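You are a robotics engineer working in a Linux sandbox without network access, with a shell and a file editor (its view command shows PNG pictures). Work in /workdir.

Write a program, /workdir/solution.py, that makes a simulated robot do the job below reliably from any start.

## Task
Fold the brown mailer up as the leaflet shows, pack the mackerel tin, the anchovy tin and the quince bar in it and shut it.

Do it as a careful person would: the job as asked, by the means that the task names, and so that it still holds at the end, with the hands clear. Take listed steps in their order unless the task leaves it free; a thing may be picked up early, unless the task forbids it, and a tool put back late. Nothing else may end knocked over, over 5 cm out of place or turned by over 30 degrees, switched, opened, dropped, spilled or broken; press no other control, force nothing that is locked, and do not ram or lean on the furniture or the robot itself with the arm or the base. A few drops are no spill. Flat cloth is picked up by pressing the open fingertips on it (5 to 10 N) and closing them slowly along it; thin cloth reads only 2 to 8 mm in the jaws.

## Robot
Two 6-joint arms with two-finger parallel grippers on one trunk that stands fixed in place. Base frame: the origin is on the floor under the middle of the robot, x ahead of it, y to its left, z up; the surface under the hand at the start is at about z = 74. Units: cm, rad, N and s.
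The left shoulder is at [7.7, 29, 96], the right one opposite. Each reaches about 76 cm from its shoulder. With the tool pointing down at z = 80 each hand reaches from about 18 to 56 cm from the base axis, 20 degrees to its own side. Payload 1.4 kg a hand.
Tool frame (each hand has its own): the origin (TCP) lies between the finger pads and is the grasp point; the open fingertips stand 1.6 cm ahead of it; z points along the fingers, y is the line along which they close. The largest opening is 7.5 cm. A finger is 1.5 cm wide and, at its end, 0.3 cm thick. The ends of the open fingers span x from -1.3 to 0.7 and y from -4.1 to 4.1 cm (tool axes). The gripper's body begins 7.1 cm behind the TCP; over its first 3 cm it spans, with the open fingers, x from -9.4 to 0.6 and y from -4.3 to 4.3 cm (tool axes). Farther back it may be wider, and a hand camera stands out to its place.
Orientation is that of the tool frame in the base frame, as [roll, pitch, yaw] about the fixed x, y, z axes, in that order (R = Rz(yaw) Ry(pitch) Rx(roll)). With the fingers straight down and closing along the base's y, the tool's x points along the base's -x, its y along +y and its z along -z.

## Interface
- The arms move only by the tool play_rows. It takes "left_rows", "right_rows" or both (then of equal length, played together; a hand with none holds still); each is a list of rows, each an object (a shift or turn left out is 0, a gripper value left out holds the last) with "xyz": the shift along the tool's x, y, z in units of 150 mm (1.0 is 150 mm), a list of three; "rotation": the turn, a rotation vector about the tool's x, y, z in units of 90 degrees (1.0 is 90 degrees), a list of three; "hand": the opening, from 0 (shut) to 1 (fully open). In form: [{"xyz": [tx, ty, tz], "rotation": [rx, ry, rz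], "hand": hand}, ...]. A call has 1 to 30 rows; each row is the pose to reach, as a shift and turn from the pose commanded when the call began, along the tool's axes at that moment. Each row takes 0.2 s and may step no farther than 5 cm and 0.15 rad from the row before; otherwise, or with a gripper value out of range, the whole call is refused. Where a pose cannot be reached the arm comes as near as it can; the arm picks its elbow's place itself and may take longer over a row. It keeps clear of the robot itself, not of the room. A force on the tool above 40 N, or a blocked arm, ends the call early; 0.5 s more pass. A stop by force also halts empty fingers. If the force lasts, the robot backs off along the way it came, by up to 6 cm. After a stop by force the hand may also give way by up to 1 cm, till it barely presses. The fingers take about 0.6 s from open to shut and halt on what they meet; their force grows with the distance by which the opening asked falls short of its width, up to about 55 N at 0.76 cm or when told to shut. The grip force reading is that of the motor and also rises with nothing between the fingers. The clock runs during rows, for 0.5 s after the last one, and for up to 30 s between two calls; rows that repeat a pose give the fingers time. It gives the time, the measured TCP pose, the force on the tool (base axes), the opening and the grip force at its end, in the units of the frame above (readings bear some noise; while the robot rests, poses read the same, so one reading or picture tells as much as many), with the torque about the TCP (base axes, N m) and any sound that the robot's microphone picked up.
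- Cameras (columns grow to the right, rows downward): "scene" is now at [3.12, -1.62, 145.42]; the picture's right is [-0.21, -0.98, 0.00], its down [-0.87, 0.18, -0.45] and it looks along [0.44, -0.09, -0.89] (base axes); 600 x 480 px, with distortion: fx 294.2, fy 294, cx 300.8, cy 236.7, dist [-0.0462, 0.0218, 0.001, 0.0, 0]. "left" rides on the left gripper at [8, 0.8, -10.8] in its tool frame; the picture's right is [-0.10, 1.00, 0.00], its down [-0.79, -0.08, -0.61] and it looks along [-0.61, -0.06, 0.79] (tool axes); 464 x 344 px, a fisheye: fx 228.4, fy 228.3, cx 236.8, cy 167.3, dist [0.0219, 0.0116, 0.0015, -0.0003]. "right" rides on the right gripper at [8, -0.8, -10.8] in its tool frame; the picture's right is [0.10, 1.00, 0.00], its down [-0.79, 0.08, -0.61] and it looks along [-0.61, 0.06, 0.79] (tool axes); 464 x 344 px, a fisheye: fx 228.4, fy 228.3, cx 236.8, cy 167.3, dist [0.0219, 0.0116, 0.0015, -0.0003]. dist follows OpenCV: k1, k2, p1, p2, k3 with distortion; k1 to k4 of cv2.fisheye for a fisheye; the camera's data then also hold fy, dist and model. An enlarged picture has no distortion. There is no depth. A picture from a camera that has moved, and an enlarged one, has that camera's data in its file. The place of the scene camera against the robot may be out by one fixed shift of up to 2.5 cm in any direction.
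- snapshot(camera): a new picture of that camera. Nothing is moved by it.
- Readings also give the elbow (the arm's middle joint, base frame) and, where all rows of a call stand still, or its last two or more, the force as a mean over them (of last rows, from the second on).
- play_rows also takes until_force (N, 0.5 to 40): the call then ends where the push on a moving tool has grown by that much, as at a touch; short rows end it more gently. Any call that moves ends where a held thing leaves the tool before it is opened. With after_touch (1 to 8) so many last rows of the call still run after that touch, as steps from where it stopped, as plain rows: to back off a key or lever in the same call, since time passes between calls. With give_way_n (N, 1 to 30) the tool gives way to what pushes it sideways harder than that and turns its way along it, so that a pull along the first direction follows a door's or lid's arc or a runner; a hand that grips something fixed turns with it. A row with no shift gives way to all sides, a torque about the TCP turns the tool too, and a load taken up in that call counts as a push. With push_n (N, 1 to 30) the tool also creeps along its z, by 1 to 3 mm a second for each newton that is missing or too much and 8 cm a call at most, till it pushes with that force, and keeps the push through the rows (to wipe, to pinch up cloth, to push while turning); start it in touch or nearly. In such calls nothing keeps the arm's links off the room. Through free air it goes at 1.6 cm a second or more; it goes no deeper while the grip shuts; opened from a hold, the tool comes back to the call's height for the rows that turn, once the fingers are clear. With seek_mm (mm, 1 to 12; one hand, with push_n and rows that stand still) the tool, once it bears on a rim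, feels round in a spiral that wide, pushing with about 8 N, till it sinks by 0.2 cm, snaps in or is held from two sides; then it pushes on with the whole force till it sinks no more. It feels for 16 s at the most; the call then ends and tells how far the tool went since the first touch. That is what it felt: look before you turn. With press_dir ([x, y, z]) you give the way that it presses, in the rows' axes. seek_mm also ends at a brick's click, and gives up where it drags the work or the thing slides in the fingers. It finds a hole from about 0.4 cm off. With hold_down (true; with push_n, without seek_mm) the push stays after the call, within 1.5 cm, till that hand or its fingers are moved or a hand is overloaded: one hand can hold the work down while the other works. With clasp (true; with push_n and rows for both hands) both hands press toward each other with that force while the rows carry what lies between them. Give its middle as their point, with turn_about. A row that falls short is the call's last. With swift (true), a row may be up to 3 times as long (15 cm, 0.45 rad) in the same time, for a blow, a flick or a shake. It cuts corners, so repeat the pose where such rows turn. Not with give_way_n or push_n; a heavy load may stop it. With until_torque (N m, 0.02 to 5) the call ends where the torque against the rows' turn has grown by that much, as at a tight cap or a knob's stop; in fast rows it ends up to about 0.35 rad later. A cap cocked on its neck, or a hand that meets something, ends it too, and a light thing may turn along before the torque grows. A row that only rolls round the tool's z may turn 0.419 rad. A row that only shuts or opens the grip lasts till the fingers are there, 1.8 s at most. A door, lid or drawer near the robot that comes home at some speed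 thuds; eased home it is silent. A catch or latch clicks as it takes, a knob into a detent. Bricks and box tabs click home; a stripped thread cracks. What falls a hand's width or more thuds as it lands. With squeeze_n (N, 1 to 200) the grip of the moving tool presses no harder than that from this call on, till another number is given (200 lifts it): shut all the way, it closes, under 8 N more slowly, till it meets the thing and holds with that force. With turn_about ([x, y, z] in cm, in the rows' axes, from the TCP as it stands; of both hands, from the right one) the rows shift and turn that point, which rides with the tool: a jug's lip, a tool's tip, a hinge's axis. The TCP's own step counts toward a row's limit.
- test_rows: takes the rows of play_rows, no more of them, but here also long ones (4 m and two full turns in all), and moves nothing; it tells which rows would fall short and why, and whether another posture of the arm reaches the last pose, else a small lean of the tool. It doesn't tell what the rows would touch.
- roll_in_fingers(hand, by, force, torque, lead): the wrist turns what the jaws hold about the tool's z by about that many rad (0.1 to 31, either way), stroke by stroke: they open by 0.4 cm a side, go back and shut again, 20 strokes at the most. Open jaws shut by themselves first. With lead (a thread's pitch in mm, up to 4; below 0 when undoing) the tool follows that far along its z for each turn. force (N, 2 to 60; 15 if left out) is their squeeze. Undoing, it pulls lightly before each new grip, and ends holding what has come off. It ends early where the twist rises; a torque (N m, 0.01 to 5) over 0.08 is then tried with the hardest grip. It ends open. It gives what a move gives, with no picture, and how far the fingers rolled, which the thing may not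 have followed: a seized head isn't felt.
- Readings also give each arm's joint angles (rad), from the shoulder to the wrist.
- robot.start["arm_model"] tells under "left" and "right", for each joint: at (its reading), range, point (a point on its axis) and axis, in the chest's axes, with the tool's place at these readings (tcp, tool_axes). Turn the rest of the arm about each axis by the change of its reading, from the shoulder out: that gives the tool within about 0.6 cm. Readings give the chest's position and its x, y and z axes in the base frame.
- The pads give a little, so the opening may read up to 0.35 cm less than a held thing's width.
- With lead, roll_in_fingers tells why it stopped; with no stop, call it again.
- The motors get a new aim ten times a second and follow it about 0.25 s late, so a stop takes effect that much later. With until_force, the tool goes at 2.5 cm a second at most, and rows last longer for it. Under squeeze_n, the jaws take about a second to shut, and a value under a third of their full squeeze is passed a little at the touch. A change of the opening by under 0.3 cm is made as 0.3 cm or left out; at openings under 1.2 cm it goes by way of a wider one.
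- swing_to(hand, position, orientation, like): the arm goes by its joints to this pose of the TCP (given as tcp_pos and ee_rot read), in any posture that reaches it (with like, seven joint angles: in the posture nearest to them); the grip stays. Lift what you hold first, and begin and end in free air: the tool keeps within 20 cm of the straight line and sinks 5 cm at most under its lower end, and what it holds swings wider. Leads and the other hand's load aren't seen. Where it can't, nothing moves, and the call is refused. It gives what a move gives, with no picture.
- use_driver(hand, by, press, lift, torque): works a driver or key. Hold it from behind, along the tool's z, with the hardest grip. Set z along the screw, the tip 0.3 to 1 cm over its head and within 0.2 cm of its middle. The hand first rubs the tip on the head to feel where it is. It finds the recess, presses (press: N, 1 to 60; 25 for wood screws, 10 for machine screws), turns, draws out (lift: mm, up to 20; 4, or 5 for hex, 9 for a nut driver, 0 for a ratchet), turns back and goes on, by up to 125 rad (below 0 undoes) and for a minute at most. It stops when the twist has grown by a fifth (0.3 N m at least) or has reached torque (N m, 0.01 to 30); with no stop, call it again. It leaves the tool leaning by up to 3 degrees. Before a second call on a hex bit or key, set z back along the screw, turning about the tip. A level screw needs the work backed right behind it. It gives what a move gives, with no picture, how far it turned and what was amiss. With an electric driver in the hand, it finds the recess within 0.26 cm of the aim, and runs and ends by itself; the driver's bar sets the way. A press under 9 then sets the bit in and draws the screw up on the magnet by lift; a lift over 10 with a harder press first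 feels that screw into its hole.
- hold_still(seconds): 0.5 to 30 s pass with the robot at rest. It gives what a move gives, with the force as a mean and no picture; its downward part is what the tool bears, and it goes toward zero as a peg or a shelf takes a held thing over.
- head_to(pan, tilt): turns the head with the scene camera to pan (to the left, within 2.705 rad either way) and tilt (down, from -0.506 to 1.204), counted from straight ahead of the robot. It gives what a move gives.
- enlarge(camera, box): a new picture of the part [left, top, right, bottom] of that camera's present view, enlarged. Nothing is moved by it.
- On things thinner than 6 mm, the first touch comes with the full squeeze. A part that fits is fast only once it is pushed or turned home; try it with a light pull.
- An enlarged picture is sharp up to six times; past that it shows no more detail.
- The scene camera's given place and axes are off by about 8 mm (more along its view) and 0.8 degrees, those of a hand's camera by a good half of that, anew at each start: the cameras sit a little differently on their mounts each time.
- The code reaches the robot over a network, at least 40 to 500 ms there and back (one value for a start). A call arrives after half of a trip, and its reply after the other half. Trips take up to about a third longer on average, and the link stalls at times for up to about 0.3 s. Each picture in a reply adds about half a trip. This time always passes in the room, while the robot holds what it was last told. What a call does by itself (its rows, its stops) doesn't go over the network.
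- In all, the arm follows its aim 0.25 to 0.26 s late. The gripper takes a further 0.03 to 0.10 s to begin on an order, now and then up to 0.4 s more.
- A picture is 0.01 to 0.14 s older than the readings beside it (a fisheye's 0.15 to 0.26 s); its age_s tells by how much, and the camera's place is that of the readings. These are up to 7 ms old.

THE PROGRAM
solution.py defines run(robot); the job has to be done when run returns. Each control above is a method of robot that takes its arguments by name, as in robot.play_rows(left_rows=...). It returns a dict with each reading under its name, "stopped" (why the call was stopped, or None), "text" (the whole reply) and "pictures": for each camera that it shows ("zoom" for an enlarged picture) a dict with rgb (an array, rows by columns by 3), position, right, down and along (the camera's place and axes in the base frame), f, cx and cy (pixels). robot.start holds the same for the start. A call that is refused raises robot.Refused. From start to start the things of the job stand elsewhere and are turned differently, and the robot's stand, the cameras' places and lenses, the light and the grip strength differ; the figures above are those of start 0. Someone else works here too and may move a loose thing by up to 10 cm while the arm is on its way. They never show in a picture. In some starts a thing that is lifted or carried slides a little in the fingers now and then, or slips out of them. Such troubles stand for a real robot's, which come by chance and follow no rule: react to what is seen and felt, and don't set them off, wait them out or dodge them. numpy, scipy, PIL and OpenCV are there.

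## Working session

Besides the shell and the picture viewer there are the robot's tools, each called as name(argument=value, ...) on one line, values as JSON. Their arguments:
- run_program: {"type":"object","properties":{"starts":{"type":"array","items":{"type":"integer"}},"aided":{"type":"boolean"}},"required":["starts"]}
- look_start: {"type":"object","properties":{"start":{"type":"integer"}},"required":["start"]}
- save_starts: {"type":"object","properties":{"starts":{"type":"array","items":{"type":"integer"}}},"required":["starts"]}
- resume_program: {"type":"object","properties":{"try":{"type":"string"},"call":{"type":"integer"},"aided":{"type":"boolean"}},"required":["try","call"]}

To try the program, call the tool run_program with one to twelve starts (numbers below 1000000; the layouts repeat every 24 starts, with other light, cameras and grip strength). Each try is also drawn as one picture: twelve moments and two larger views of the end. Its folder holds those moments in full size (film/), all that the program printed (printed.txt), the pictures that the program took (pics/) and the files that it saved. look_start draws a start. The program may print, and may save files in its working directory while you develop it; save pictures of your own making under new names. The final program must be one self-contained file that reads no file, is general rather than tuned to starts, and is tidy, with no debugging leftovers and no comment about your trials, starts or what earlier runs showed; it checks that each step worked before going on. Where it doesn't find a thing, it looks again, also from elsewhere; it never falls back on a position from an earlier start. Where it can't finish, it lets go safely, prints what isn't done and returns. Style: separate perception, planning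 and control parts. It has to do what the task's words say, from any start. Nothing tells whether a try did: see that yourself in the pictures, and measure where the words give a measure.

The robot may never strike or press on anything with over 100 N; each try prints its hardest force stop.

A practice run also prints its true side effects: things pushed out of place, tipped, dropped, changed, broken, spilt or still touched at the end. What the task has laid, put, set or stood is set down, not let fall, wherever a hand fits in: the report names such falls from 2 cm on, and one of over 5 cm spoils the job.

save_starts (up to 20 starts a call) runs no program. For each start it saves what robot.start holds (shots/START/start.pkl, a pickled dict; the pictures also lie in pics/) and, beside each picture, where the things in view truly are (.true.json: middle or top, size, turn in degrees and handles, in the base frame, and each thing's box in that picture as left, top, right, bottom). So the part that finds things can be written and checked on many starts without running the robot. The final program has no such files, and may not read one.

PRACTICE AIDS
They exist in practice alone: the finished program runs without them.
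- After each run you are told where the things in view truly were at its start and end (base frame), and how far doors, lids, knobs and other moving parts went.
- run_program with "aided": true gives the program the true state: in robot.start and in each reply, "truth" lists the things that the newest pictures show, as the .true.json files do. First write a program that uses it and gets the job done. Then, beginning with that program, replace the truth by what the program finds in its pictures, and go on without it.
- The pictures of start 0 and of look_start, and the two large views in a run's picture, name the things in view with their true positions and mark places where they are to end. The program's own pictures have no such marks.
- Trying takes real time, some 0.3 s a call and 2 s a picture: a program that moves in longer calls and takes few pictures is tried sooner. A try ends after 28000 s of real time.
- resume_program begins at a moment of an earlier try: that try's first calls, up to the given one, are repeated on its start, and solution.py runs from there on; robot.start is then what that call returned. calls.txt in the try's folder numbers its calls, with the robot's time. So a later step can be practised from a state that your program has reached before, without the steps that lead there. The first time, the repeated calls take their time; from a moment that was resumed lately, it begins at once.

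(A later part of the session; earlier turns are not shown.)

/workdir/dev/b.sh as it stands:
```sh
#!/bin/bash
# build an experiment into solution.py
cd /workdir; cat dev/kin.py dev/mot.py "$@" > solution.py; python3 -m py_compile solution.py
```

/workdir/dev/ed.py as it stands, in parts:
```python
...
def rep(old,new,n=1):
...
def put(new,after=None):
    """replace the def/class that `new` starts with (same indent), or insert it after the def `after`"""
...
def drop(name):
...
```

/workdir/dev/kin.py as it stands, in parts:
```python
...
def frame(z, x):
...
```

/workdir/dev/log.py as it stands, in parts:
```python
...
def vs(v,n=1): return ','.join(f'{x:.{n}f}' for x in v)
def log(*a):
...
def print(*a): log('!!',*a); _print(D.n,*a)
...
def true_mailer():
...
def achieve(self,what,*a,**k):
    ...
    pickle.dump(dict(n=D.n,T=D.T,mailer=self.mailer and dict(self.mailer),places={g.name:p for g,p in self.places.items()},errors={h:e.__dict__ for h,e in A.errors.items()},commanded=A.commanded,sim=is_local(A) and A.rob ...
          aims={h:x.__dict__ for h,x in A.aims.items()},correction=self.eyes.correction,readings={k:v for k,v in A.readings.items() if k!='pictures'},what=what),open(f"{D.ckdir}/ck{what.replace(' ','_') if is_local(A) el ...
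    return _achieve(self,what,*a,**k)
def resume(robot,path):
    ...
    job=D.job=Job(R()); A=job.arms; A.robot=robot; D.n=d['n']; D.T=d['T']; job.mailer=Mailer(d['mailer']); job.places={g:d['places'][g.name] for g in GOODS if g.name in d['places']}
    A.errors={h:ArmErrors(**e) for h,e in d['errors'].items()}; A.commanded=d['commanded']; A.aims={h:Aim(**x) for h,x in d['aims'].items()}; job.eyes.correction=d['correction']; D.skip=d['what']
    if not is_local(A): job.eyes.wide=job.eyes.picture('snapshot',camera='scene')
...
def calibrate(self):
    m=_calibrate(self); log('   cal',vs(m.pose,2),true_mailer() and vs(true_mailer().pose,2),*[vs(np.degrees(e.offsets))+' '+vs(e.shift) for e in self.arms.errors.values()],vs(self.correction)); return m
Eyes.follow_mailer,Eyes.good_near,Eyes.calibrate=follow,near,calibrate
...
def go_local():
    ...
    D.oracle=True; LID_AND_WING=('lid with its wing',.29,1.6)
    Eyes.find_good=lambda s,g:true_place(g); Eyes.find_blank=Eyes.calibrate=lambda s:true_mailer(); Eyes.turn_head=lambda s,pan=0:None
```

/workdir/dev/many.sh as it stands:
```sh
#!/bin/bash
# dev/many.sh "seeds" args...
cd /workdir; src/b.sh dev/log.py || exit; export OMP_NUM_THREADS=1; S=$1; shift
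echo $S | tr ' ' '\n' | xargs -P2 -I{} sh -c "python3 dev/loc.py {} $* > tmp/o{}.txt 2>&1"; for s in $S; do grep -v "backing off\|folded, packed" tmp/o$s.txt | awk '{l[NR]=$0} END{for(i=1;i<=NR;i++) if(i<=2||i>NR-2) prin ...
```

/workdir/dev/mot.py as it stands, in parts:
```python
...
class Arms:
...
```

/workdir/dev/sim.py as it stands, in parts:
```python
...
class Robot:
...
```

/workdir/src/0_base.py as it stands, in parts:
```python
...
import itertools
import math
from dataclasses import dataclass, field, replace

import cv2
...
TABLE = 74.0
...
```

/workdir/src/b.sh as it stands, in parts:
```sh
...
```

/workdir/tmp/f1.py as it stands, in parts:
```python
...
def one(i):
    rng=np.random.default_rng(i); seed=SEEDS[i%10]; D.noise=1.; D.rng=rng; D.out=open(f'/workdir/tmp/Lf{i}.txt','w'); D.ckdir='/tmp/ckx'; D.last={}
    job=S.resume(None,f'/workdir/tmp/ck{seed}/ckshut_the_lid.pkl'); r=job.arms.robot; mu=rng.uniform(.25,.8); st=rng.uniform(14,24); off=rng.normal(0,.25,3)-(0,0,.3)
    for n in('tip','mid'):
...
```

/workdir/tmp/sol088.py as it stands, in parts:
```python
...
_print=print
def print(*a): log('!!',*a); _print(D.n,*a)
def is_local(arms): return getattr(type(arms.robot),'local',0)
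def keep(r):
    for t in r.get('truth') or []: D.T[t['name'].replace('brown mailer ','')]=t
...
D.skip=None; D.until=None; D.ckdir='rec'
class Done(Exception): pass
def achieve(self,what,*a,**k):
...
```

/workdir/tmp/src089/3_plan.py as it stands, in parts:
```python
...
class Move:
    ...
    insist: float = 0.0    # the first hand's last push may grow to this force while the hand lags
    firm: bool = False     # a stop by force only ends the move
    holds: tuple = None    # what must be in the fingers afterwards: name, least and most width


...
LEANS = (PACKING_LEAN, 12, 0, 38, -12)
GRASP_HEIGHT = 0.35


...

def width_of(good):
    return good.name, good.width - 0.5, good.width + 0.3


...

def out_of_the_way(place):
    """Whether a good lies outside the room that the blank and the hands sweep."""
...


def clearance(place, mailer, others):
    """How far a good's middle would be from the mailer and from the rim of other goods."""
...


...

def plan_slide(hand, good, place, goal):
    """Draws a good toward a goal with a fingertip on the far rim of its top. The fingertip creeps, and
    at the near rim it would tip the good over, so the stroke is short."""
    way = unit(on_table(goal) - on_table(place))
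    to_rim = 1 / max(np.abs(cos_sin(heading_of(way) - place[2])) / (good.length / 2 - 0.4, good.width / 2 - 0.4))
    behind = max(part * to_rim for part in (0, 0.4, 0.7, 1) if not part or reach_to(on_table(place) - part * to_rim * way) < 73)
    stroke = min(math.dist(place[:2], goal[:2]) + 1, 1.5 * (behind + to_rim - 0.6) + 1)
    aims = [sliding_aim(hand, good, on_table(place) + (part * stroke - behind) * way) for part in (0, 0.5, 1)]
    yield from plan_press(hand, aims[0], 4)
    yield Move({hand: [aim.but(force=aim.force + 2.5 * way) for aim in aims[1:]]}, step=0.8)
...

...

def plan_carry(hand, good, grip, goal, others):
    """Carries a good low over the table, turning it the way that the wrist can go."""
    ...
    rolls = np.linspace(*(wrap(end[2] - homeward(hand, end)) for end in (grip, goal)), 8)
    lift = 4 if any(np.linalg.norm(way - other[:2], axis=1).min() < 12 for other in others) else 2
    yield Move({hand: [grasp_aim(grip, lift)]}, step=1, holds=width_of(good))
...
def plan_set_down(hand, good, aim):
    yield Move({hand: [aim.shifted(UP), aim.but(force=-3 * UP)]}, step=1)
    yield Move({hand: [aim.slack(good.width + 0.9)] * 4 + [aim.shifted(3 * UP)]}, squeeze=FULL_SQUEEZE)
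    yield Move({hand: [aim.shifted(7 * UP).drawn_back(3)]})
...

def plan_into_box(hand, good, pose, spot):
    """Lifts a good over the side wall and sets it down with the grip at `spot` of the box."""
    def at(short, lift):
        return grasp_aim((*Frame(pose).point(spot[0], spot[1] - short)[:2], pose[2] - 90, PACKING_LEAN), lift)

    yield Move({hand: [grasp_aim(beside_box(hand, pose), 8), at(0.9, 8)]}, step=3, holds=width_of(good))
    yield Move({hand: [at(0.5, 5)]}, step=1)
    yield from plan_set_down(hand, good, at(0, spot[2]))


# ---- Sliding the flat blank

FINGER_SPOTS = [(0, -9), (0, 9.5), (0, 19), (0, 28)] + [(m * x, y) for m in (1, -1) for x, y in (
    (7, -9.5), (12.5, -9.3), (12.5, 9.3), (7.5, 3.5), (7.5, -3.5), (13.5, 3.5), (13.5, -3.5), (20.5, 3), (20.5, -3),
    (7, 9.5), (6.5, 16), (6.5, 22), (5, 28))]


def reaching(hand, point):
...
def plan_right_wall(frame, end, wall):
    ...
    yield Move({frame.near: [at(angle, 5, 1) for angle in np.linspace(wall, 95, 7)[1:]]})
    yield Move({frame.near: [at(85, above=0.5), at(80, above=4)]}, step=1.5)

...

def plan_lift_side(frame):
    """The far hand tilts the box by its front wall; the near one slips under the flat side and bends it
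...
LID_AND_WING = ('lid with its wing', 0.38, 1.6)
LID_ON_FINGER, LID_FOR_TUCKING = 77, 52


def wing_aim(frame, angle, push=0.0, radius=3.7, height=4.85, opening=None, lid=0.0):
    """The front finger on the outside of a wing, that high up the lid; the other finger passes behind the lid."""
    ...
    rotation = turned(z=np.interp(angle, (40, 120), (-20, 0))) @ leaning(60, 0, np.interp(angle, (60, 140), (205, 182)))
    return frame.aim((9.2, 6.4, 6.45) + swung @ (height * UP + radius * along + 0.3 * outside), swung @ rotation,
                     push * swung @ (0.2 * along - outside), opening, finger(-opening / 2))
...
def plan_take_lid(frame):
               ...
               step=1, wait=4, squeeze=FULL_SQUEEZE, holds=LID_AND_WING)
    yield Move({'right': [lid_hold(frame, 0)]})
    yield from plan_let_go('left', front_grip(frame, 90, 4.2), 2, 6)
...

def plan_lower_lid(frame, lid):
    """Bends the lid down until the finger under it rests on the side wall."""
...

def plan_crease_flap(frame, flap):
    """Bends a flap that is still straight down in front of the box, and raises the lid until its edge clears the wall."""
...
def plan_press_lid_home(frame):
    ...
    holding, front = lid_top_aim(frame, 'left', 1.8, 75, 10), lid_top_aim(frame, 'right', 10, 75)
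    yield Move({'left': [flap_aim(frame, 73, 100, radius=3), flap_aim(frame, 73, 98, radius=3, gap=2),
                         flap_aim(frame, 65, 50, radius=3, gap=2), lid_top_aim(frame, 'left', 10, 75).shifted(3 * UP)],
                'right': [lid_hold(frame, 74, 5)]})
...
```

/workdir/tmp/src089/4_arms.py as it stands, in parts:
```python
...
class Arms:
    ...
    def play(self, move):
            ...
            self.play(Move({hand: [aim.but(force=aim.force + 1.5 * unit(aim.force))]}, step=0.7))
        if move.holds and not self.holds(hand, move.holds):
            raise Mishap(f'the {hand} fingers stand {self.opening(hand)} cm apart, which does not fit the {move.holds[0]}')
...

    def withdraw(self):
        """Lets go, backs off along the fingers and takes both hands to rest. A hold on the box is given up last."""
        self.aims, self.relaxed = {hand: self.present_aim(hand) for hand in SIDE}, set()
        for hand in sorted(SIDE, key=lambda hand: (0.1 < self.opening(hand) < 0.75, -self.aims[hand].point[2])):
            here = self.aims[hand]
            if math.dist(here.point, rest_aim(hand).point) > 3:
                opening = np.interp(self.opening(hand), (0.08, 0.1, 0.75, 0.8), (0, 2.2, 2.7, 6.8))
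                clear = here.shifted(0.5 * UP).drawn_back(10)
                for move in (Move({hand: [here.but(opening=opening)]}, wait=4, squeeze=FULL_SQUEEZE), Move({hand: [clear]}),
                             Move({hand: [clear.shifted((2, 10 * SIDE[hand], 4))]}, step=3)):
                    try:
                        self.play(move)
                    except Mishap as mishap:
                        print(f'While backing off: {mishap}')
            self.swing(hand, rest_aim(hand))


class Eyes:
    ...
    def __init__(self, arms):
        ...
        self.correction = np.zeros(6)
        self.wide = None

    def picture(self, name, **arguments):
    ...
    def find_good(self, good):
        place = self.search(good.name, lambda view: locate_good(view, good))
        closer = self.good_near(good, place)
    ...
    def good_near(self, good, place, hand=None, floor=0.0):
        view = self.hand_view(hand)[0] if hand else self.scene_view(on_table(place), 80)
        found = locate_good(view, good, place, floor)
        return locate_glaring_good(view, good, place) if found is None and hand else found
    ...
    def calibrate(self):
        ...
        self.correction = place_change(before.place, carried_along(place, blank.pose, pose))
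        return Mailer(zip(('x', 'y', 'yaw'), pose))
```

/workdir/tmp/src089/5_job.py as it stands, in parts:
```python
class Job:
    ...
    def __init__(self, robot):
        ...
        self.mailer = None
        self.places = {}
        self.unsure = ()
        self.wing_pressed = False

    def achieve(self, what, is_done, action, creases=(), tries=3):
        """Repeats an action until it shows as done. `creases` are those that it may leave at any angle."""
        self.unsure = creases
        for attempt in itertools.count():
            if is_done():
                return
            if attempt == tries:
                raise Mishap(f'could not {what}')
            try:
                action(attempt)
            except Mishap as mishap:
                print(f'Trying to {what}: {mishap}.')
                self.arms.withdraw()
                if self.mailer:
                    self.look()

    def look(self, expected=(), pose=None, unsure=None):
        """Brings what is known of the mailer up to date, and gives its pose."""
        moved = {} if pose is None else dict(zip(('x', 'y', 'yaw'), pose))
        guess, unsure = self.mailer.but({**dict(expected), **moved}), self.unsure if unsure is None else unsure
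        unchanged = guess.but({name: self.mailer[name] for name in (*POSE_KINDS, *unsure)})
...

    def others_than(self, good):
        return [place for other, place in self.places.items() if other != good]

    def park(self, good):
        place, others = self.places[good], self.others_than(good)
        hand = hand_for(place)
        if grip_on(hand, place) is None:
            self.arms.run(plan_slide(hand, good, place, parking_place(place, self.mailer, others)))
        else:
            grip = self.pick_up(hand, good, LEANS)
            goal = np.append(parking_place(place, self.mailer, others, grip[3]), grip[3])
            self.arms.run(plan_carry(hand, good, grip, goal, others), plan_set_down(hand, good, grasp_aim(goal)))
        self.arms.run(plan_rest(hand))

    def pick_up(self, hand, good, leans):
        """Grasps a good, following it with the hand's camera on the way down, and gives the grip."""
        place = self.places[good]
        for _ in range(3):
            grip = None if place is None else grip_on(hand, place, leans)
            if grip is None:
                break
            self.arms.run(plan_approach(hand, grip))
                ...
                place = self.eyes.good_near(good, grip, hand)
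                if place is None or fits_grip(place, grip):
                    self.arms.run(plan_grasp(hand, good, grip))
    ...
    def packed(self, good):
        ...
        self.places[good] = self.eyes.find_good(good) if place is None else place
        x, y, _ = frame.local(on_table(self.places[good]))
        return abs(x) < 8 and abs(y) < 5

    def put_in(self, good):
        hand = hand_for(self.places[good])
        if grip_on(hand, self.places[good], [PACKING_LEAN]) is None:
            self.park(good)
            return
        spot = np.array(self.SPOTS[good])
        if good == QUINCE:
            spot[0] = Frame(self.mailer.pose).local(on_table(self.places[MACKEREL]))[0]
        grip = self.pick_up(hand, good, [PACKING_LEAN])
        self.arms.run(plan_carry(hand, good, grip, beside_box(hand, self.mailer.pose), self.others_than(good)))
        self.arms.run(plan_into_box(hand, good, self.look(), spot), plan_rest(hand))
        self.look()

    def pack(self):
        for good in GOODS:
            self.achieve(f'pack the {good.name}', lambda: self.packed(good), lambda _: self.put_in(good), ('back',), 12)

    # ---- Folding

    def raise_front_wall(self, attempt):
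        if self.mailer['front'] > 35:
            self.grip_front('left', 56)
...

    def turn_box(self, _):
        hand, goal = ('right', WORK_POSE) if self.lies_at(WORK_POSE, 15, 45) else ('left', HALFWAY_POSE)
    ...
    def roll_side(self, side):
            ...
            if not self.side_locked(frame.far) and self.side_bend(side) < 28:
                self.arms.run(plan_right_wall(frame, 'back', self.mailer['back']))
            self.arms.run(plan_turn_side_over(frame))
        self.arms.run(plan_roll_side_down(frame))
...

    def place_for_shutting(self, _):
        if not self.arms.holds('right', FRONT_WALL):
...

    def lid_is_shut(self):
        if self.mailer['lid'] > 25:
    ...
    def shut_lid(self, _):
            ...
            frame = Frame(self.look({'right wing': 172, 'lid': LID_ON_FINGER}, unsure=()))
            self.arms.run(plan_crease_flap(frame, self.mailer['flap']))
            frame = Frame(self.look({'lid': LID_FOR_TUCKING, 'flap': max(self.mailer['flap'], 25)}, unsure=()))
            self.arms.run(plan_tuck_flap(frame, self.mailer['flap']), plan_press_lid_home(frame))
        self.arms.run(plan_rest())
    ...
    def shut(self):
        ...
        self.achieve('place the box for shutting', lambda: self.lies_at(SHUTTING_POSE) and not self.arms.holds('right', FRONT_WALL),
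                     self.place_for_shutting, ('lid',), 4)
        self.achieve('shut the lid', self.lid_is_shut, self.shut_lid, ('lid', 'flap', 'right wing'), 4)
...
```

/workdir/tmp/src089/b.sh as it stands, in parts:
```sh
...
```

```bash
cd /workdir && cat > tmp/e2.py <<'E'
from ed import *
put('''
def top_of(good, place):
    """Points all over a good's top."""
    grid = itertools.product(np.linspace(-0.5, 0.5, 13) * good.length, np.linspace(-0.5, 0.5, 7) * good.width, [good.height])
    return np.array(list(grid)) @ turned(z=place[2]).T + on_table(place)


class Clutter:
    """What a good, and the hand that moves it, have to keep clear of."""

    def __init__(self, good, places, mailer, table):
        grid = np.array(list(itertools.product(np.linspace(0, 1, 21), np.linspace(0, 1, 15))))
        card = [(low + grid * (high - low)) @ rotation[:, :2].T + shift
                for low, high, rotation, shift in zip(PANEL_LOW, PANEL_HIGH, *mailer.placements())]
        points = np.vstack(card + [top_of(other, place) for other, place in places.items() if other != good])
        self.everything, self.raised = KDTree(points[:, :2]), KDTree(points[points[:, 2] > TABLE + 1])
        self.good, self.table = good, table

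    def room_at(self, place):
        """How far the good would lie from other things and from the table's edge."""
        top = top_of(self.good, place)[:, :2]
        return min(self.everything.query(top)[0].min(), self.table.inset(*top.T).min() + 2)

    def bars(self, way):
        return min(self.raised.query(on_table(point, 2))[0] for point in way) < 7

    def admits(self, hand, aim, opening=FULL_OPENING):
        if not feasible(hand, aim):
            return False
        centres, radii = arm_spheres(hand, inverse_kinematics(hand, aim.position, aim.rotation), opening)
        return (self.raised.query(centres)[0] - radii).min() > 0.4
''',after='width_of')
put('''
def grip_on(hand, place, clutter, leans=LEANS):
    """A grip across a good at this place; None if the hand cannot take it there."""
    headings = sorted((place[2], place[2] + 180), key=lambda heading: abs(wrap(heading - homeward(hand, place))))
    for heading, lean in itertools.product(headings, leans):
        grip = np.array([*place[:2], heading, lean])
        if all(clutter.admits(hand, grasp_aim(grip, lift).drawn_back(back)) for lift, back in ((0, 0), (1.2, 0), (4, 0), (0, 10))):
            return grip
    return None
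''')
put('''
def out_of_the_way(place, margin=0.0):
    """Whether a good lies outside the room that the blank and the hands sweep."""
    pivot = Frame(FLAT_POSE).point(*PIVOT)
    nearest = pivot[0], np.clip(place[1], pivot[1] - 10, pivot[1])
    return math.dist(place[:2], nearest) > BLANK_RADIUS + 7 + margin and abs(place[1]) > 27
''')
drop('clearance')
put('''
def parking_place(hand, place, clutter, lean):
    """A free place out of the way, at one end of the hand's easy reach; None if there is none."""
    for spot in sorted(spots_for(hand, (39, 51.5, 37.5, 54), np.arange(39, 56, 1.5)), key=lambda spot: math.dist(spot[:2], place[:2])):
        if out_of_the_way(spot, 1.8) and clutter.room_at(spot) > 2 and all(
                grip_on(hand, spot, clutter, [one]) is not None for one in (lean, PACKING_LEAN)):
            return spot
    return None


def sliding_goal(hand, place, clutter):
    """A place where the hand can take a good, with as free a way to it as there is."""
    def merit(spot):
        room = [min(clutter.room_at((*point, place[2])), 3.5) for point in np.linspace(place[:2], spot[:2], 9)[2:]]
        return 10 * room[-1] + 6 * min(room) + 6 * np.mean(room) - math.dist(place[:2], spot[:2])

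    for spot in sorted(spots_for(hand, range(39, 64, 3), range(12, 52, 3)), key=merit, reverse=True):
        short = spot[:2] - 2.5 * level(spot[2])[:2]
        if math.dist(spot[:2], place[:2]) > 3 and all(
                grip_on(hand, (*short, place[2] + turn), clutter) is not None for turn in (-10, 10)):
            return spot
    raise Mishap('there is no room to slide a good to')
''')
put('''
def spots_for(hand, xs, ys):
    """Places on a hand's side, each pointing at its shoulder."""
    return [np.array([x, y * SIDE[hand], homeward(hand, (x, y * SIDE[hand]))]) for x in xs for y in ys]
''',after='out_of_the_way')
put('''
def sliding_aim(hand, good, place, roll):
    """Shut fingers on a good's top. With the camera rolled to one side the hand can lean far back."""
    toward = homeward(hand, place)
    rotation = leaning(np.interp(reach_to(place), (36, 54, 64, 72, 76), (0, 25, 42, 58, 68)), toward, toward - roll * SIDE[hand])
    return Aim(on_table(place, good.height), rotation, -min(good.squeeze - 0.5, 7) * UP)
''')
rep('''def plan_slide(hand, good, place, goal):
    """Draws a good toward a goal with''','''def plan_slide(hand, good, place, clutter):
    """Draws a good toward a better place with''')
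rep('''a fingertip on the far rim of its top. The fingertip creeps, and
    at the near rim it would tip the good over, so the stroke is short."""
''','''a fingertip on the far rim of its top. The fingertip creeps,
    and at the near rim it would tip the good over, so the stroke is short."""
    goal = sliding_goal(hand, place, clutter)
''')
rep('''    aims = [sliding_aim(hand, good, on_table(place) + (part * stroke - behind) * way) for part in (0, 0.5, 1)]
''','''    strokes = [[sliding_aim(hand, good, on_table(place) + (part * (stroke - late) - behind + late) * way, roll)
                for part in (0, 0.5, 1)] for late in (0, behind / 2) for roll in (90, 0, -90)]
    aims = next((aims for aims in strokes if clutter.admits(hand, aims[0], 0)), strokes[0])
''')
rep("def plan_carry(hand, good, grip, goal, others):","def plan_carry(hand, good, grip, goal, clutter):")
rep("4 if any(np.linalg.norm(way - other[:2], axis=1).min() < 12 for other in others) else 2","4.5 if clutter.bars(way) else 2")
put('''
def plan_into_box(hand, good, pose, spot):
    """Lifts a good over the side wall, with room for it to sag in the fingers, and sets it down at `spot`."""
    def at(short, lift):
        return grasp_aim((*Frame(pose).point(spot[0], spot[1] - short)[:2], pose[2] - 90, PACKING_LEAN), lift)

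    yield Move({hand: [grasp_aim(beside_box(hand, pose), OVER_WALL), at(0.9, OVER_WALL), at(0.5, 7)]}, step=3, holds=width_of(good))
    yield from plan_set_down(hand, good, at(0, spot[2]))


def plan_out_of_box(hand, good, pose, aim):
    """Takes back a good that has not gone in."""
    beside = beside_box(hand, pose)
    high = grasp_aim(beside, OVER_WALL)
    yield Move({hand: [aim.shifted((high.point[2] - aim.point[2]) * UP), high]})
    yield from plan_set_down(hand, good, grasp_aim(beside))
''')
rep("GRASP_HEIGHT = 0.35\n","GRASP_HEIGHT, OVER_WALL = 0.35, 9.8\n")
rep("aim.but(force=-3 * UP)]}, step=1)\n    yield Move({hand: [aim.slack(good","aim.but(force=-3 * UP)]}, step=1, within=2.7)\n    yield Move({hand: [aim.slack(good")
rep("    firm: bool = False ","    within: float = None   # the most by which the first hand may lag in the end\n    firm: bool = False ")
rep("        if move.holds and not","        if move.within and self.lag(hand) > move.within:\n            raise Mishap(f'the {hand} hand has met something on its way')\n        if move.holds and not")
rep("yield Move({frame.near: [at(85, above=0.5), at(80, above=4)]}, step=1.5)","yield Move({frame.near: [at(97, pull=1), at(97, above=2), at(95, above=5)]}, step=1.5)\n    yield Move({frame.near: [side_aim(frame, 28, 11, 40, back=5)]}, step=3)")
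# eyes
rep("        self.wide = None\n","        self.wide = self.table = None\n")
rep("locate_good(view, good))","locate_good(view, good, self.table))")
rep("locate_good(view, good, place, floor)","locate_good(view, good, self.table, place, floor)")
rep("        return Mailer(zip(('x', 'y', 'yaw'), pose))","        self.table = locate_table(self.scene_view())\n        return Mailer(zip(('x', 'y', 'yaw'), pose))")
# job
drop('others_than')
put('''
    def park(self, good):
        """Brings a good nearer to a place where it is out of the way and easy to take."""
        place, clutter = self.places[good], self.clutter(good)
        hand = hand_for(place)
        grip = grip_on(hand, place, clutter)
        if grip is None:
            return self.arms.run(plan_slide(hand, good, place, clutter), plan_rest(hand))
        if parking_place(hand, place, clutter, grip[3]) is None:
            good = max(set(GOODS) - {good}, key=lambda other: self.places[other][1] * SIDE[hand])
        grip = self.pick_up(hand, good, LEANS)
        spot = parking_place(hand, grip, self.clutter(good), grip[3])
        if spot is None:
            raise Mishap(f'there is no room to put the {good.name} aside')
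        goal = np.append(spot, grip[3])
        self.arms.run(plan_carry(hand, good, grip, goal, self.clutter(good)), plan_set_down(hand, good, grasp_aim(goal)),
                      plan_rest(hand))
''')
rep("    def park(self, good):","    def clutter(self, good):\n        return Clutter(good, self.places, self.mailer, self.eyes.table)\n\n    def park(self, good):")
rep("grip_on(hand, place, leans)","grip_on(hand, place, self.clutter(good), leans)")
rep("if place is None or fits_grip(place, grip):","if place is None or math.dist(place[:2], grip[:2]) < 3.2:")
put('''
    def put_in(self, good):
        hand = hand_for(self.places[good])
        if grip_on(hand, self.places[good], self.clutter(good), [PACKING_LEAN]) is None:
            return self.park(good)
        if not self.lies_at(WORK_POSE, 4, 12):
            return self.shift_box(WORK_POSE)
        spot = np.array(self.SPOTS[good])
        if good == QUINCE:
            spot[0] = self.in_box[MACKEREL][0]
        grip = self.pick_up(hand, good, [PACKING_LEAN])
        self.arms.run(plan_carry(hand, good, grip, beside_box(hand, self.mailer.pose), self.clutter(good)))
        try:
            self.arms.run(plan_into_box(hand, good, self.look(), spot))
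        except Mishap:
            if self.arms.holds(hand, width_of(good)):
                self.arms.run(plan_out_of_box(hand, good, self.mailer.pose, self.arms.present_aim(hand)))
            raise
        self.arms.run(plan_rest(hand))
        self.look()
''')
rep("        x, y, _ = frame.local(on_table(self.places[good]))\n","        x, y, _ = self.in_box[good] = frame.local(on_table(self.places[good]))\n")
rep("        self.places = {}\n","        self.places, self.in_box = {}, {}\n")
drop('place_for_shutting')
put('''
    def shift_box(self, goal):
        """Slides the finished box by its front wall, which the right hand may hold already."""
        if not self.arms.holds('right', FRONT_WALL):
            self.arms.run(plan_hold_packed_box(Frame(self.mailer.pose, 'left')))
        self.arms.run(plan_slide_box('right', self.arms.aims['right'], self.mailer.pose, goal))
        self.let_go('right')
        self.look(pose=goal)
''',after='turn_box')
rep("self.place_for_shutting, ","lambda _: self.shift_box(SHUTTING_POSE), ")
rep("""                self.arms.run(plan_right_wall(frame, 'back', self.mailer['back']))
""","""                self.right_back_wall(frame)
""")
put('''
    def right_back_wall(self, frame):
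        """The lid's weight bends the back wall outward, which lifts its ears into the fold of the side walls."""
        for _ in range(4):
            self.arms.run(plan_right_wall(frame, 'back', self.mailer['back']))
            self.look({'back': 87}, unsure=WALLS)
            if self.mailer['back'] > 84:
                return
        raise Mishap('the back wall does not stay upright')
''',after='lift_side')
rep("Eyes.find_blank=Eyes.calibrate=lambda s:true_mailer()","Eyes.find_blank=Eyes.calibrate=lambda s:setattr(s,'table',TableTop(58,-16,0)) or true_mailer()")
rep("correction=self.eyes.correction,readings","correction=self.eyes.correction,table=self.eyes.table and self.eyes.table.__dict__,readings")
rep("D.skip=d['what']","D.skip=d['what']; job.eyes.table=TableTop(**(d.get('table') or dict(x=58,y=0,yaw=0))); job.in_box={MACKEREL:(-3.9,0,0)}")
rep("vs(self.correction)); return m","vs(self.correction),vs(self.table.__dict__.values())); return m")
E
./py tmp/e2.py && src/b.sh dev/log.py && sed -n 62,124p dev/sim.py | cut -c1-330
```

```text
def hinge_len(n): return 20 if n in('front','back') else 18 if n in('lid','flap') else 5.8 if n.endswith('ear') else 11.7 if n.endswith('wing') else 13.1 if n.endswith('top') else 12.3 if n.endswith('inner') else 12.8
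class Robot:
    local=True; gap=.5
    class Refused(Exception): pass
    def __init__(s,seed=0,pose=None,bent={},err=1.,items=None,latched=()):
        rng=s.rng=np.random.default_rng(seed); s.mu=rng.uniform(.66,.9) if err else .7
        s.m=m=mujoco.MjModel.from_xml_string(build(rng,s.mu)); s.d=d=mujoco.MjData(m); s.err={}
        for h in SIDE:
            e=rng.normal(0,.2,3)*err; r=unit(rng.normal(size=3))*math.radians(rng.uniform(2,5))*err; s.err[h]=(e,r)
            m.body(h).pos[:]+=e/100; m.body(h).quat[:]=np.roll(Rot.from_rotvec(r).as_quat(),1)
        L=layout(seed); L.update(items or {})
        if pose is not None: L['brown mailer']=pose
        for n,p in L.items():
            a=math.radians(p[2])/2; d.joint('box' if n=='brown mailer' else n).qpos[:]=[p[0]/100,p[1]/100,.74+(ITEMS[n][0][2]/200+sum(p[3:])/100 if n in ITEMS else .0015),math.cos(a),0,0,math.sin(a)]
        s.N=list(TRUE); s.ji=np.array([m.joint(n).id for n in s.N]); s.qi=m.jnt_qposadr[s.ji]; s.di=m.jnt_dofadr[s.ji]
        s.len=np.array([hinge_len(n) for n in s.N])*(rng.uniform(.8,1.25) if err else 1)
        s.keep=np.array([.58 if PANELS[n][2][0] else .52 for n in s.N])+(rng.uniform(-.02,.02) if err else 0)
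        s.hi=np.zeros(len(s.N)); s.lo=s.hi.copy(); s.set=s.hi.copy(); s.latched=set(latched); s.sound=''
        for n,(top,now) in bent.items(): i=s.N.index(n); s.hi[i]=max(top,0); s.lo[i]=min(top,0); s.set[i]=np.sign(top)*s.keep[i]*(abs(top)-11); d.qpos[s.qi[i]]=math.radians(now)
        s.qa={h:np.array([m.joint(f'{h}{i}').qposadr[0] for i in range(6)]) for h in SIDE}; s.ca={h:m.actuator(h+'0').id for h in SIDE}
        s.cmd={h:(np.array([28,32*SIDE[h],97.]),frame([0,0,-1],[-1,0,0])) for h in SIDE}; s.q={h:ik(h,*s.cmd[h]) for h in SIDE}; s.g={h:1. for h in SIDE}
        for h in SIDE:
            d.qpos[s.qa[h]]=s.q[h]; d.ctrl[s.ca[h]+6]=.0375
            for k in(1,-1): d.joint(f'{h}f{k}').qpos=.0375
        s.hits={}; s.frames=[]; s.worst=0; s.run(.5); s.start=s.reply()
    def creases(s):
        m=s.m; a=np.degrees(s.d.qpos[s.qi]); s.hi=np.maximum(s.hi,a); s.lo=np.minimum(s.lo,a)
        top=np.maximum(np.maximum(s.hi,-s.lo),11); el=top-s.keep*(top-11); s.set=np.clip(s.set,a-el,a+el)
        M=s.len*(1.+.3*np.exp(-(top-11)/25))/100; k=M/np.radians(el); ref=s.set.copy()
        for h in SIDE:
            i=[s.N.index(f'{h} {p}') for p in('outer','top','inner')]
            if h not in s.latched and abs(a[i[0]]-90)<5 and a[i[1]]>70 and abs(a[i].sum()-270)<5: s.latched.add(h); s.sound='heard: click, click'
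            if h in s.latched: k[i]=3; ref[i]=(89.6,80.5,99)
        m.jnt_stiffness[s.ji]=k; m.qpos_spring[s.qi]=np.radians(ref); m.dof_frictionloss[s.di]=s.len*.0011
    def force(s,h):
        q=s.d.qpos[s.qa[h]]; J=lever(h,q,fk(h,q)[0])/100; A=np.hstack([J,chain(h,q)[0]])
        return -np.linalg.solve(A,np.array([80,80,80,10,10,10])*(s.d.ctrl[s.ca[h]:s.ca[h]+6]-q)-np.array([5,5,5,.7,.7,.7])*s.d.qvel[s.m.jnt_dofadr[[s.m.joint(f'{h}{i}').id for i in range(6)]]])[:3]
    def run(s,T,to={},g={}):
        n=max(1,round(T/.02)); q0=dict(s.q); d=s.d
        s.g.update(g)
        for i in range(1,n+1):
            for h in SIDE:
                c=s.ca[h]; d.ctrl[c:c+6]=q0[h]+(to.get(h,q0[h])-q0[h])*i/n; d.ctrl[c+6]+=min(.00125,max(-.00125 if d.ctrl[c+6]>.005 else -.0003,(s.g[h]*.0375 if s.g[h]>0 else -.0015)-d.ctrl[c+6]))
            s.creases(); mujoco.mj_step(s.m,d,10)
        s.q.update(to); f=np.zeros(6); now={}
        for i,c in enumerate(d.contact):
            a,b=s.m.geom(c.geom1),s.m.geom(c.geom2)
            if a.name=='table' and b.contype[0]==1: continue
            mujoco.mj_contactForce(s.m,d,i,f); k=tuple(x.name for x in sorted((a,b),key=lambda x:-x.contype[0])); now[k]=now.get(k,0)+f[0]
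        s.now=now
        for k,x in now.items(): s.hits[k]=max(s.hits.get(k,0),x)
    def angles(s): return dict(zip(s.N,np.degrees(s.d.qpos[s.qi])))
    def place(s,n):
        b=s.d.body(n); return b.xpos*100,b.xmat.reshape(3,3).copy()
    def reply(s,text='',stopped=None):
        r={'text':text,'heard':s.sound,'stopped':stopped,'clock':s.d.time,'truth':[],'pictures':{'scene':dict(position=np.array([3,0,145.]),along=np.array([.44,0,-.89]),right=np.array([0,-1,0]),down=np.array([-.89,0,-.44]),f=294,cx=300,cy=240)}}; s.sound=''
        for n in ['base',*ITEMS]:
            p,R=s.place(n); r['truth'].append({'name':'brown mailer' if n=='base' else n,'centre':list(p),'yaw':math.degrees(math.atan2(R[1,0],R[0,0])),'tilt':round(math.degrees(math.acos(max(-1,min(1,R[2,2])))))})
        r['truth']+=[{'name':TRUE[n],'now':a} for n,a in s.angles().items()]
        for h in SIDE:
            p,R=fk(h,s.d.qpos[s.qa[h]]); r[h+'_tcp_pos']=list(p); r[h+'_ee_rot']=list(Rot.from_matrix(R).as_euler('xyz')); r[h+'_force']=list(s.force(h))
            r[h+'_grip_width']=round(max(0,s.d.joint(h+'f1').qpos[0]*200-.03),2); r[h+'_grasp_force']=abs(s.d.actuator(h+'g').force[0])/2
        return r
```

```bash
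cd /workdir && cat > tmp/e3.py <<'E'
from ed import *
rep("LID_ON_FINGER, LID_FOR_TUCKING = 77, 52\n","LID_ON_FINGER, LID_FOR_TUCKING = 77, 52\nLID_HINGE = np.array([0, 6.4, 6.45])\nFLAP_LEVER = 4.7\n")
rep("frame.aim((9.2, 6.4, 6.45) + swung","frame.aim(LID_HINGE + (9.2, 0, 0) + swung")
put('''
def swung_out(angle, along, outward=0.0):
    """From a hinge to a point on a panel that has swung so far from upright toward the front."""
    return turned(x=angle) @ (0, outward, along)


def swing_of(offset):
    """The angle and the radius of such a point."""
    return heading_of((offset[2], -offset[1])), math.hypot(*offset[1:])


def place_on_flap(frame, lid, point):
    """The flap's angle if a fingertip at this point bears on it, and the fingertip's lever."""
    angle, lever = swing_of(frame.local(point) - LID_HINGE - swung_out(lid, 12.44))
    return wrap(angle - lid), lever
''',after='lid_hold')
put('''
def flap_aim(frame, lid, flap, push=0.0, lever=FLAP_LEVER, gap=0.0, x=-1.5):
    """The left hand's shut fingers on the outside of the tuck flap, pushing a little toward its edge."""
    point = LID_HINGE + (x, 0, 0) + swung_out(lid, 12.44) + swung_out(lid + flap, lever, 0.45 + gap)
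    return frame.aim(point, turned(x=np.interp(lid + flap, (135, 189), (0, 35))) @ leaning(50, 180, 180),
                     push * swung_out(lid + flap, 0.25, -1), 0)
''')
drop('plan_crease_flap')
put('''
def plan_reach_flap(frame, lid, flap):
    yield Move({'left': [flap_aim(frame, lid, flap - 15, gap=3), flap_aim(frame, lid, flap - 5, gap=0.5)]}, step=3)


def plan_push_flap(frame, lid, flap, lever, push, holder):
    """One step on from the angle `flap`, making up for a lever that has grown or shrunk."""
    yield Move({'left': [flap_aim(frame, lid, flap + 15, push, np.clip(2 * FLAP_LEVER - lever, 3.8, 5.6))],
                'right': [holder.but(force=holder.force + frame.axes @ (0, -flap / 25, 0))]}, step=1)


def plan_leave_flap(frame, lid, flap):
    yield Move({'left': [flap_aim(frame, lid, angle, gap=gap) for angle, gap in np.linspace((flap, 0), (10, 1.5), 5)]})


def plan_raise_lid(frame):
    """So far that the flap's edge clears the front wall."""
    yield Move({'right': [lid_hold(frame, 65, 5), lid_hold(frame, 50, 5), lid_hold(frame, 50, 7)],
                'left': [flap_aim(frame, lid, 10, gap=1.5) for lid in (65, 50)]}, holds=LID_AND_WING)
''',after='plan_lower_lid')
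put('''
def plan_tuck_flap(frame, push):
    """Keeps the flap folded past the square while the lid comes down, until its edge is inside."""
    lids = (56, 62, 68, 74)
    yield Move({'left': [flap_aim(frame, lid, 118, push, lever) for lid, lever in zip(lids, (3.9, 3.6, 3.4, 3.3))],
                'right': [lid_hold(frame, lid, 8, 5) for lid in lids]}, step=1)
''')
rep("flap_aim(frame, 73, 100, radius=3), flap_aim(frame, 73, 98, radius=3, gap=2)","flap_aim(frame, 73, 100, lever=3), flap_aim(frame, 73, 98, lever=3, gap=2)")
rep("flap_aim(frame, 65, 50, radius=3, gap=2)","flap_aim(frame, 65, 50, lever=3, gap=2)")
put('''
    def bend_flap(self, frame, lid, goal):
        """Pushes the flap round in steps, each from where the fingertip has got to, and gives the force that it took.
        A fingertip that is led too far ahead slips toward the crease."""
        def lid_by_feel():
            return swing_of(frame.local(self.arms.present_aim('right').point) - LID_HINGE)[0]

        holder, unloaded = self.arms.aims['right'], lid_by_feel()
        for _ in range(3):
            self.arms.run(plan_reach_flap(frame, lid, self.mailer['flap']))
            loaded, flap, lever, push = lid, self.mailer['flap'] - 3, FLAP_LEVER, 3
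            while 2.5 < lever < 7 and push < 14:
                self.arms.run(plan_push_flap(frame, loaded, min(flap, goal - 6), lever, push, holder))
                loaded = lid + lid_by_feel() - unloaded
                reached, lever = place_on_flap(frame, loaded, self.arms.present_aim('left').point)
                if reached > goal and 2.5 < lever < 7:
                    return push
                flap, push = reached, max(push + np.clip((flap + 10 - reached) / 4, -1.5, 2), 2.5)
            self.arms.run(plan_leave_flap(frame, lid, max(flap, 10)))
        raise Mishap('the fingertip keeps slipping on the flap')
''',after='lid_is_shut')
rep('''            self.arms.run(plan_crease_flap(frame, self.mailer['flap']))
''','''            if self.mailer['flap'] < 20:
                # The first bend takes the most force, so it is made while the lid is propped.
                self.bend_flap(frame, LID_ON_FINGER, 52)
                self.arms.run(plan_leave_flap(frame, LID_ON_FINGER, 55))
            self.arms.run(plan_raise_lid(frame))
''')
rep("self.arms.run(plan_tuck_flap(frame, self.mailer['flap']), plan_press_lid_home(frame))","push = self.bend_flap(frame, LID_FOR_TUCKING, 113)\n            self.arms.run(plan_tuck_flap(frame, max(push - 1, 5.5)), plan_press_lid_home(frame))")
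open('dev/log.py','a').write('''_ppf=plan_push_flap
def plan_push_flap(frame,lid,flap,lever,push,holder):
    log(f'   servo L{lid:.0f} T{flap:.0f} r{lever:.1f} F{push:.1f}'); yield from _ppf(frame,lid,flap,lever,push,holder)
''')
E
./py tmp/e3.py && src/b.sh dev/log.py && time OMP_NUM_THREADS=1 python3 tmp/f1.py "range(20)"; grep -A1 servo tmp/Lf3.txt | grep -v '^--' | sed 's/|.*//; s/.*push_flap0//; s/servo//' | paste -sd' ' | tr -s ' '
```

```text
19 of 20  max: 113 113 129 113 112 113 113 113 124 126 113 113 120 113 138 113 113 113 129 124
14 mu0.71 st18 off-0.4,-0.7,-0.4 lid 80 flap 96 max 138 
 L77 T-3 r4.7 F3.0 Tk=4 L78 T5 r5.3 F3.4 Tk=7 L79 T9 r5.0 F4.9 Ld=81 Tk=10 L81 T11 r5.0 F6.9 Tk=17 rw=175 m:41.8,4.1,1.3,11 L82 T17 r5.0 F7.9 Tk=29 L82 T29 r5.1 F7.5 Tk=41 a:42.8,-3.0,1.2,12 L81 T41 r5.2 F7.0 Tk=52 L81 T46 r5.2 F7.1 Tk=60 L52 T22 r4.7 F3.0 Tk=36 L52 T35 r5.4 F2.5 Tk=44 L52 T42 r4.9 F3.2 Tk=48 L52 T46 r4.8 F4.7 Tk=54 L53 T51 r4.8 F5.9 Tk=60 L53 T57 r4.8 F6.8 Tk=69 L53 T66 r4.8 F7.1 Tk=80 L53 T77 r4.8 F6.9 Tk=96 L52 T93 r4.8 F5.5 Tk=110 L52 T107 r4.9 F4.5 Tk=113 L52 T107 r5.0 F6.4 box 42.0,1.6,-79 L51 T107 r5.1 F8.4 B=88 L51 T107 r5.1 F10.4 
real	2m25.537s
user	4m43.112s
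sys	0m0.130s
```

```bash
cd /workdir && cat > tmp/e4.py <<'E'
from ed import *
rep("self.bend_flap(frame, LID_FOR_TUCKING, 113)","self.bend_flap(frame, LID_FOR_TUCKING, 100)")
rep("min(flap, goal - 6), lever","flap, lever")
rep("self.bend_flap(frame, LID_ON_FINGER, 52)","self.bend_flap(frame, LID_ON_FINGER, 48)")
rep("max(push - 1, 5.5)","np.clip(push, 5.5, 7.5)")
put('''
def plan_tuck_flap(frame, push):
    """Keeps the flap folded past the square while the lid comes down, until its edge is inside."""
    lids = (56, 62, 68, 74)
    yield Move({'left': [flap_aim(frame, LID_FOR_TUCKING + 2, 120, push, 4)]}, step=1)
    yield Move({'left': [flap_aim(frame, lid, 118, push, lever) for lid, lever in zip(lids, (3.7, 3.5, 3.3, 3.3))],
                'right': [lid_hold(frame, lid, 8, 5) for lid in lids]}, step=1)
''')
E
./py tmp/e4.py && src/b.sh dev/log.py && sed -i 's/mu=rng.uniform(.25,.8); st=rng.uniform(14,24)/mu=rng.uniform(.15,.7); st=rng.uniform(15,29)/' tmp/f1.py && time OMP_NUM_THREADS=1 python3 tmp/f1.py "range(24)"
```

```text
24 of 24  max: 113 113 124 113 112 113 113 113 123 128 113 113 118 112 113 113 113 113 122 118 113 113 126 113
real	2m52.436s
user	5m37.832s
sys	0m0.114s
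```

```bash
cd /workdir && ./py -c "
from ed import *
rep('stop = frame.aim((-11.3, -1, 2.5), leaning(20, 180, 180), opening=0)','stop = frame.aim((-11.2, -1.5, 3), leaning(52, 180, 180), opening=0)')
rep('stop.drawn_back(12, 0), stop.shifted','stop.drawn_back(8, 0), stop.shifted')
rep('[stop, stop.drawn_back(12)]','[stop, stop.drawn_back(9)]')
" && src/b.sh dev/log.py && cat > tmp/f4.py <<'E'
"""forced failure, then retake"""
import sys; sys.path[:0]=['/workdir','/workdir/dev']
import sim,solution as S,numpy as np
from multiprocessing import Pool
D=S.D; S.go_local(); S._print=lambda *a:None
SEEDS=[9,16,2,7,8,11,23,5,4,1]; bf=S.Job.bend_flap
def one(i):
    rng=np.random.default_rng(i); seed=SEEDS[i%10]; D.noise=1.; D.rng=rng; D.out=open(f'/workdir/tmp/Lf{i}.txt','w'); D.ckdir='/tmp/ckx'; D.last={}
    job=S.resume(None,f'/workdir/tmp/ck{seed}/ckshut_the_lid.pkl'); r=job.arms.robot; D.skip=None; n=[0]
    def bad(self,frame,lid,goal):
        n[0]+=1
        if n[0]==1+(i%3>0):
            if i%3==2: bf(self,frame,lid,goal)
            raise S.Mishap('forced')
        return bf(self,frame,lid,goal)
    S.Job.bend_flap=bad
    try: job.achieve('shut the lid', job.lid_is_shut, job.shut_lid, ('lid', 'flap', 'right wing'), 2); e=''
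    except S.Mishap as m: e=str(m)[:60]
    a=r.angles(); ok=a['lid']>85 and a['flap']>80
    return ok,f"{i} lid {a['lid']:.0f} flap {a['flap']:.0f} {e}"
if __name__=='__main__':
    R=Pool(2).map(one,eval(sys.argv[1]),1); print(sum(r[0] for r in R),'of',len(R)); [print(r[1]) for r in R if not r[0]]
E
time OMP_NUM_THREADS=1 python3 tmp/f4.py "range(12)"
```

```text
12 of 12
real	1m33.881s
user	3m5.312s
sys	0m0.080s
```

```bash
cd /workdir && cat > tmp/e5.py <<'E'
from ed import *
put('''
    def achieve(self, what, is_done, action, creases=(), tries=3):
        """Repeats an action until it shows as done. `creases` are those that it may leave at any angle."""
        self.unsure, upset = creases, False
        for attempt in range(tries + 1):
            try:
                if upset:
                    self.arms.withdraw()
                    if self.mailer:
                        self.look()
                    upset = False
                if is_done():
                    return
                if attempt < tries:
                    action(attempt)
            except Mishap as mishap:
                print(f'Trying to {what}: {mishap}.')
                upset = True
        raise Mishap(f'could not {what}')
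''')
put('''
    def withdraw(self):
        """Lets go, backs off along the fingers and takes both hands to rest. A hold on the box is given up last."""
        self.aims, self.relaxed = {hand: self.present_aim(hand) for hand in SIDE}, set()
        for hand in sorted(SIDE, key=lambda hand: (0.1 < self.opening(hand) < 0.75, -self.aims[hand].point[2])):
            here = self.aims[hand]
            if math.dist(here.point, rest_aim(hand).point) > 3:
                opening = np.interp(self.opening(hand), (0.08, 0.1, 0.75, 0.8), (0, 2.2, 2.7, 6.8))
                ways = [here.shifted(0.5 * UP).drawn_back(distance) for distance in (10, 7, 4)]
                clear = next((aim for aim in ways if feasible(hand, aim, 0)), here.shifted(7 * UP))
                for move in (Move({hand: [here.but(opening=opening)]}, wait=4, squeeze=FULL_SQUEEZE), Move({hand: [clear]}),
                             Move({hand: [clear.shifted((2, 10 * SIDE[hand], 4))]}, step=3)):
                    with suppress(Mishap):
                        self.play(move)
            with suppress(Mishap):
                self.swing(hand, rest_aim(hand))
''')
rep("import math\n","import math\nfrom contextlib import suppress\n")
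rep("            except Mishap as mishap:\n                print(f'Stopped: {mishap}. Not","            except Exception as trouble:\n                print(f'Stopped: {trouble}. Not")
rep("class Done(Exception)","class Done(BaseException)")
rep("def print(*a): log('!!',*a); _print(D.n,*a)","def print(*a):\n    import traceback; log('!!',*a); _print(D.n,*a)\n    if sys.exc_info()[0] not in (None,Mishap): log(traceback.format_exc()); _print(traceback.format_exc()[-600:])")
E
./py tmp/e5.py && time dev/many.sh "$(seq 0 23)" to=raise_the_front | cut -c1-110 | sed 's/ F=0.*//' | paste -sd'|'; for s in $(seq 0 23); do echo -n "$s:$(grep -c ' grasp2' tmp/L$s.txt)g$(grep -c ' slide2' tmp/L$s.txt)s "; done
```

```text
0 5 Trying to lay the blank ready: force 40.|0 14 Trying to lay the blank ready: force 40.|0 141 Trying to lay the blank ready: force 40.|0 300s worst 40 box 41.5,11.8,-176 F=-0 B=-0 Ld=0 Tk=-0 lfe=0 lbe=-0 lw=0 lo=0 lt=-0 li=-0 rfe=0 rbe=0 rw=0 ro|1 109s worst 18 box 42.0,12.2,177 F=-0 B=0 Ld=-0 Tk=0 lfe=0 lbe=0 lw=0 lo=0 lt=-0 li=0 rfe=0 rbe=0 rw=0 ro=-0 |2 147s worst 19 box 41.6,12.0,-175 F=-0 B=0 Ld=-0 Tk=-0 lfe=0 lbe=0 lw=0 lo=0 lt=-0 li=0 rfe=0 rbe=0 rw=0 ro=0|3 147s worst 31 box 40.1,12.0,-176 F=-0 B=0 Ld=-0 Tk=0 lfe=0 lbe=0 lw=0 lo=0 lt=-0 li=0 rfe=0 rbe=0 rw=0 ro=-0|4 115s worst 19 box 41.6,12.1,-175 F=-0 B=0 Ld=-0 Tk=0 lfe=0 lbe=0 lw=0 lo=0 lt=-0 li=-0 rfe=0 rbe=0 rw=0 ro=0|5 150s worst 19 box 42.1,11.9,-177 F=-0 B=0 Ld=-0 Tk=0 lfe=0 lbe=0 lw=0 lo=0 lt=-0 li=0 rfe=0 rbe=0 rw=0 ro=0 |6 122s worst 17 box 41.7,12.1,-177 F=-0 B=-0 Ld=-0 Tk=0 lfe=0 lbe=0 lw=0 lo=0 lt=0 li=-0 rfe=0 rbe=0 rw=0 ro=-|7 87s worst 26 box 40.6,12.0,-175 F=-0 B=0 Ld=-0 Tk=0 lfe=0 lbe=0 lw=0 lo=0 lt=0 li=-0 rfe=0 rbe=0 rw=0 ro=0 r|8 77s worst 18 box 41.3,11.8,-177 F=-0 B=-0 Ld=0 Tk=-0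 lfe=0 lbe=0 lw=0 lo=0 lt=-0 li=0 rfe=0 rbe=0 rw=0 ro=0 |9 370 Stopped: could not lay the blank ready. Not done: laying out the work, folding the mailer, packing the g|9 498s worst 25 box 51.2,-0.8,128|10 41s worst 14 box 41.8,11.5,178 F=-0 B=-0 Ld=-0 Tk=-0 lfe=0 lbe=0 lw=0 lo=0 lt=-0 li=0 rfe=0 rbe=0 rw=0 ro=0|11 170s worst 20 box 41.7,11.9,-175 F=-0 B=-0 Ld=0 Tk=-0 lfe=0 lbe=0 lw=0 lo=0 lt=-0 li=-0 rfe=0 rbe=0 rw=0 ro|12 194s worst 25 box 42.2,12.0,177 F=-0 B=-0 Ld=0 Tk=-0 lfe=0 lbe=0 lw=0 lo=0 lt=-0 li=-0 rfe=0 rbe=0 rw=0 ro=|13 71s worst 16 box 41.7,11.6,-178|14 86s worst 19 box 40.8,11.5,-176|15 84s worst 18 box 41.4,11.9,-176 F=-0 B=-0 Ld=0 Tk=0 lfe=0 lbe=0 lw=0 lo=0 lt=-0 li=-0 rfe=0 rbe=0 rw=0 ro=0|16 92s worst 19 box 41.7,12.0,177|17 55s worst 17 box 40.7,11.8,-177 F=-0 B=-0 Ld=-0 Tk=-0 lfe=0 lbe=0 lw=0 lo=0 lt=-0 li=0 rfe=0 rbe=0 rw=0 ro=|18 134s worst 19 box 41.4,12.0,-177|19 84s worst 16 box 41.2,11.9,-177 F=-0 B=-0 Ld=-0 Tk=-0 lfe=0 lbe=0 lw=0 lo=0 lt=0 li=-0 rfe=0 rbe=0 rw=0 ro=|20 406 Stopped: could not lay the blank ready. Not done: laying out the work, folding the mailer, packing the |20 497s worst 10 box 37.6,6.4,-111|21 98s worst 17 box 41.8,11.8,-175|22 158s worst 19 box 41.5,12.4,-176|23 70s worst 17 box 41.7,11.8,178 F=-0 B=0 Ld=-0 Tk=0 lfe=0 lbe=0 lw=0 lo=0 lt=-0 li=0 rfe=0 rbe=0 rw=0 ro=0 r
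0:2g0s 1:2g0s 2:1g0s 3:2g0s 4:1g0s 5:2g0s 6:2g0s 7:2g0s 8:0g0s 9:24g4s 10:1g0s 11:2g0s 12:2g4s 13:2g0s 14:2g0s 15:1g0s 16:1g0s 17:1g0s 18:3g2s 19:2g0s 20:28g0s 21:2g0s 22:2g0s 23:2g0s 
real	2m17.015s
user	4m26.536s
sys	0m0.994s
```

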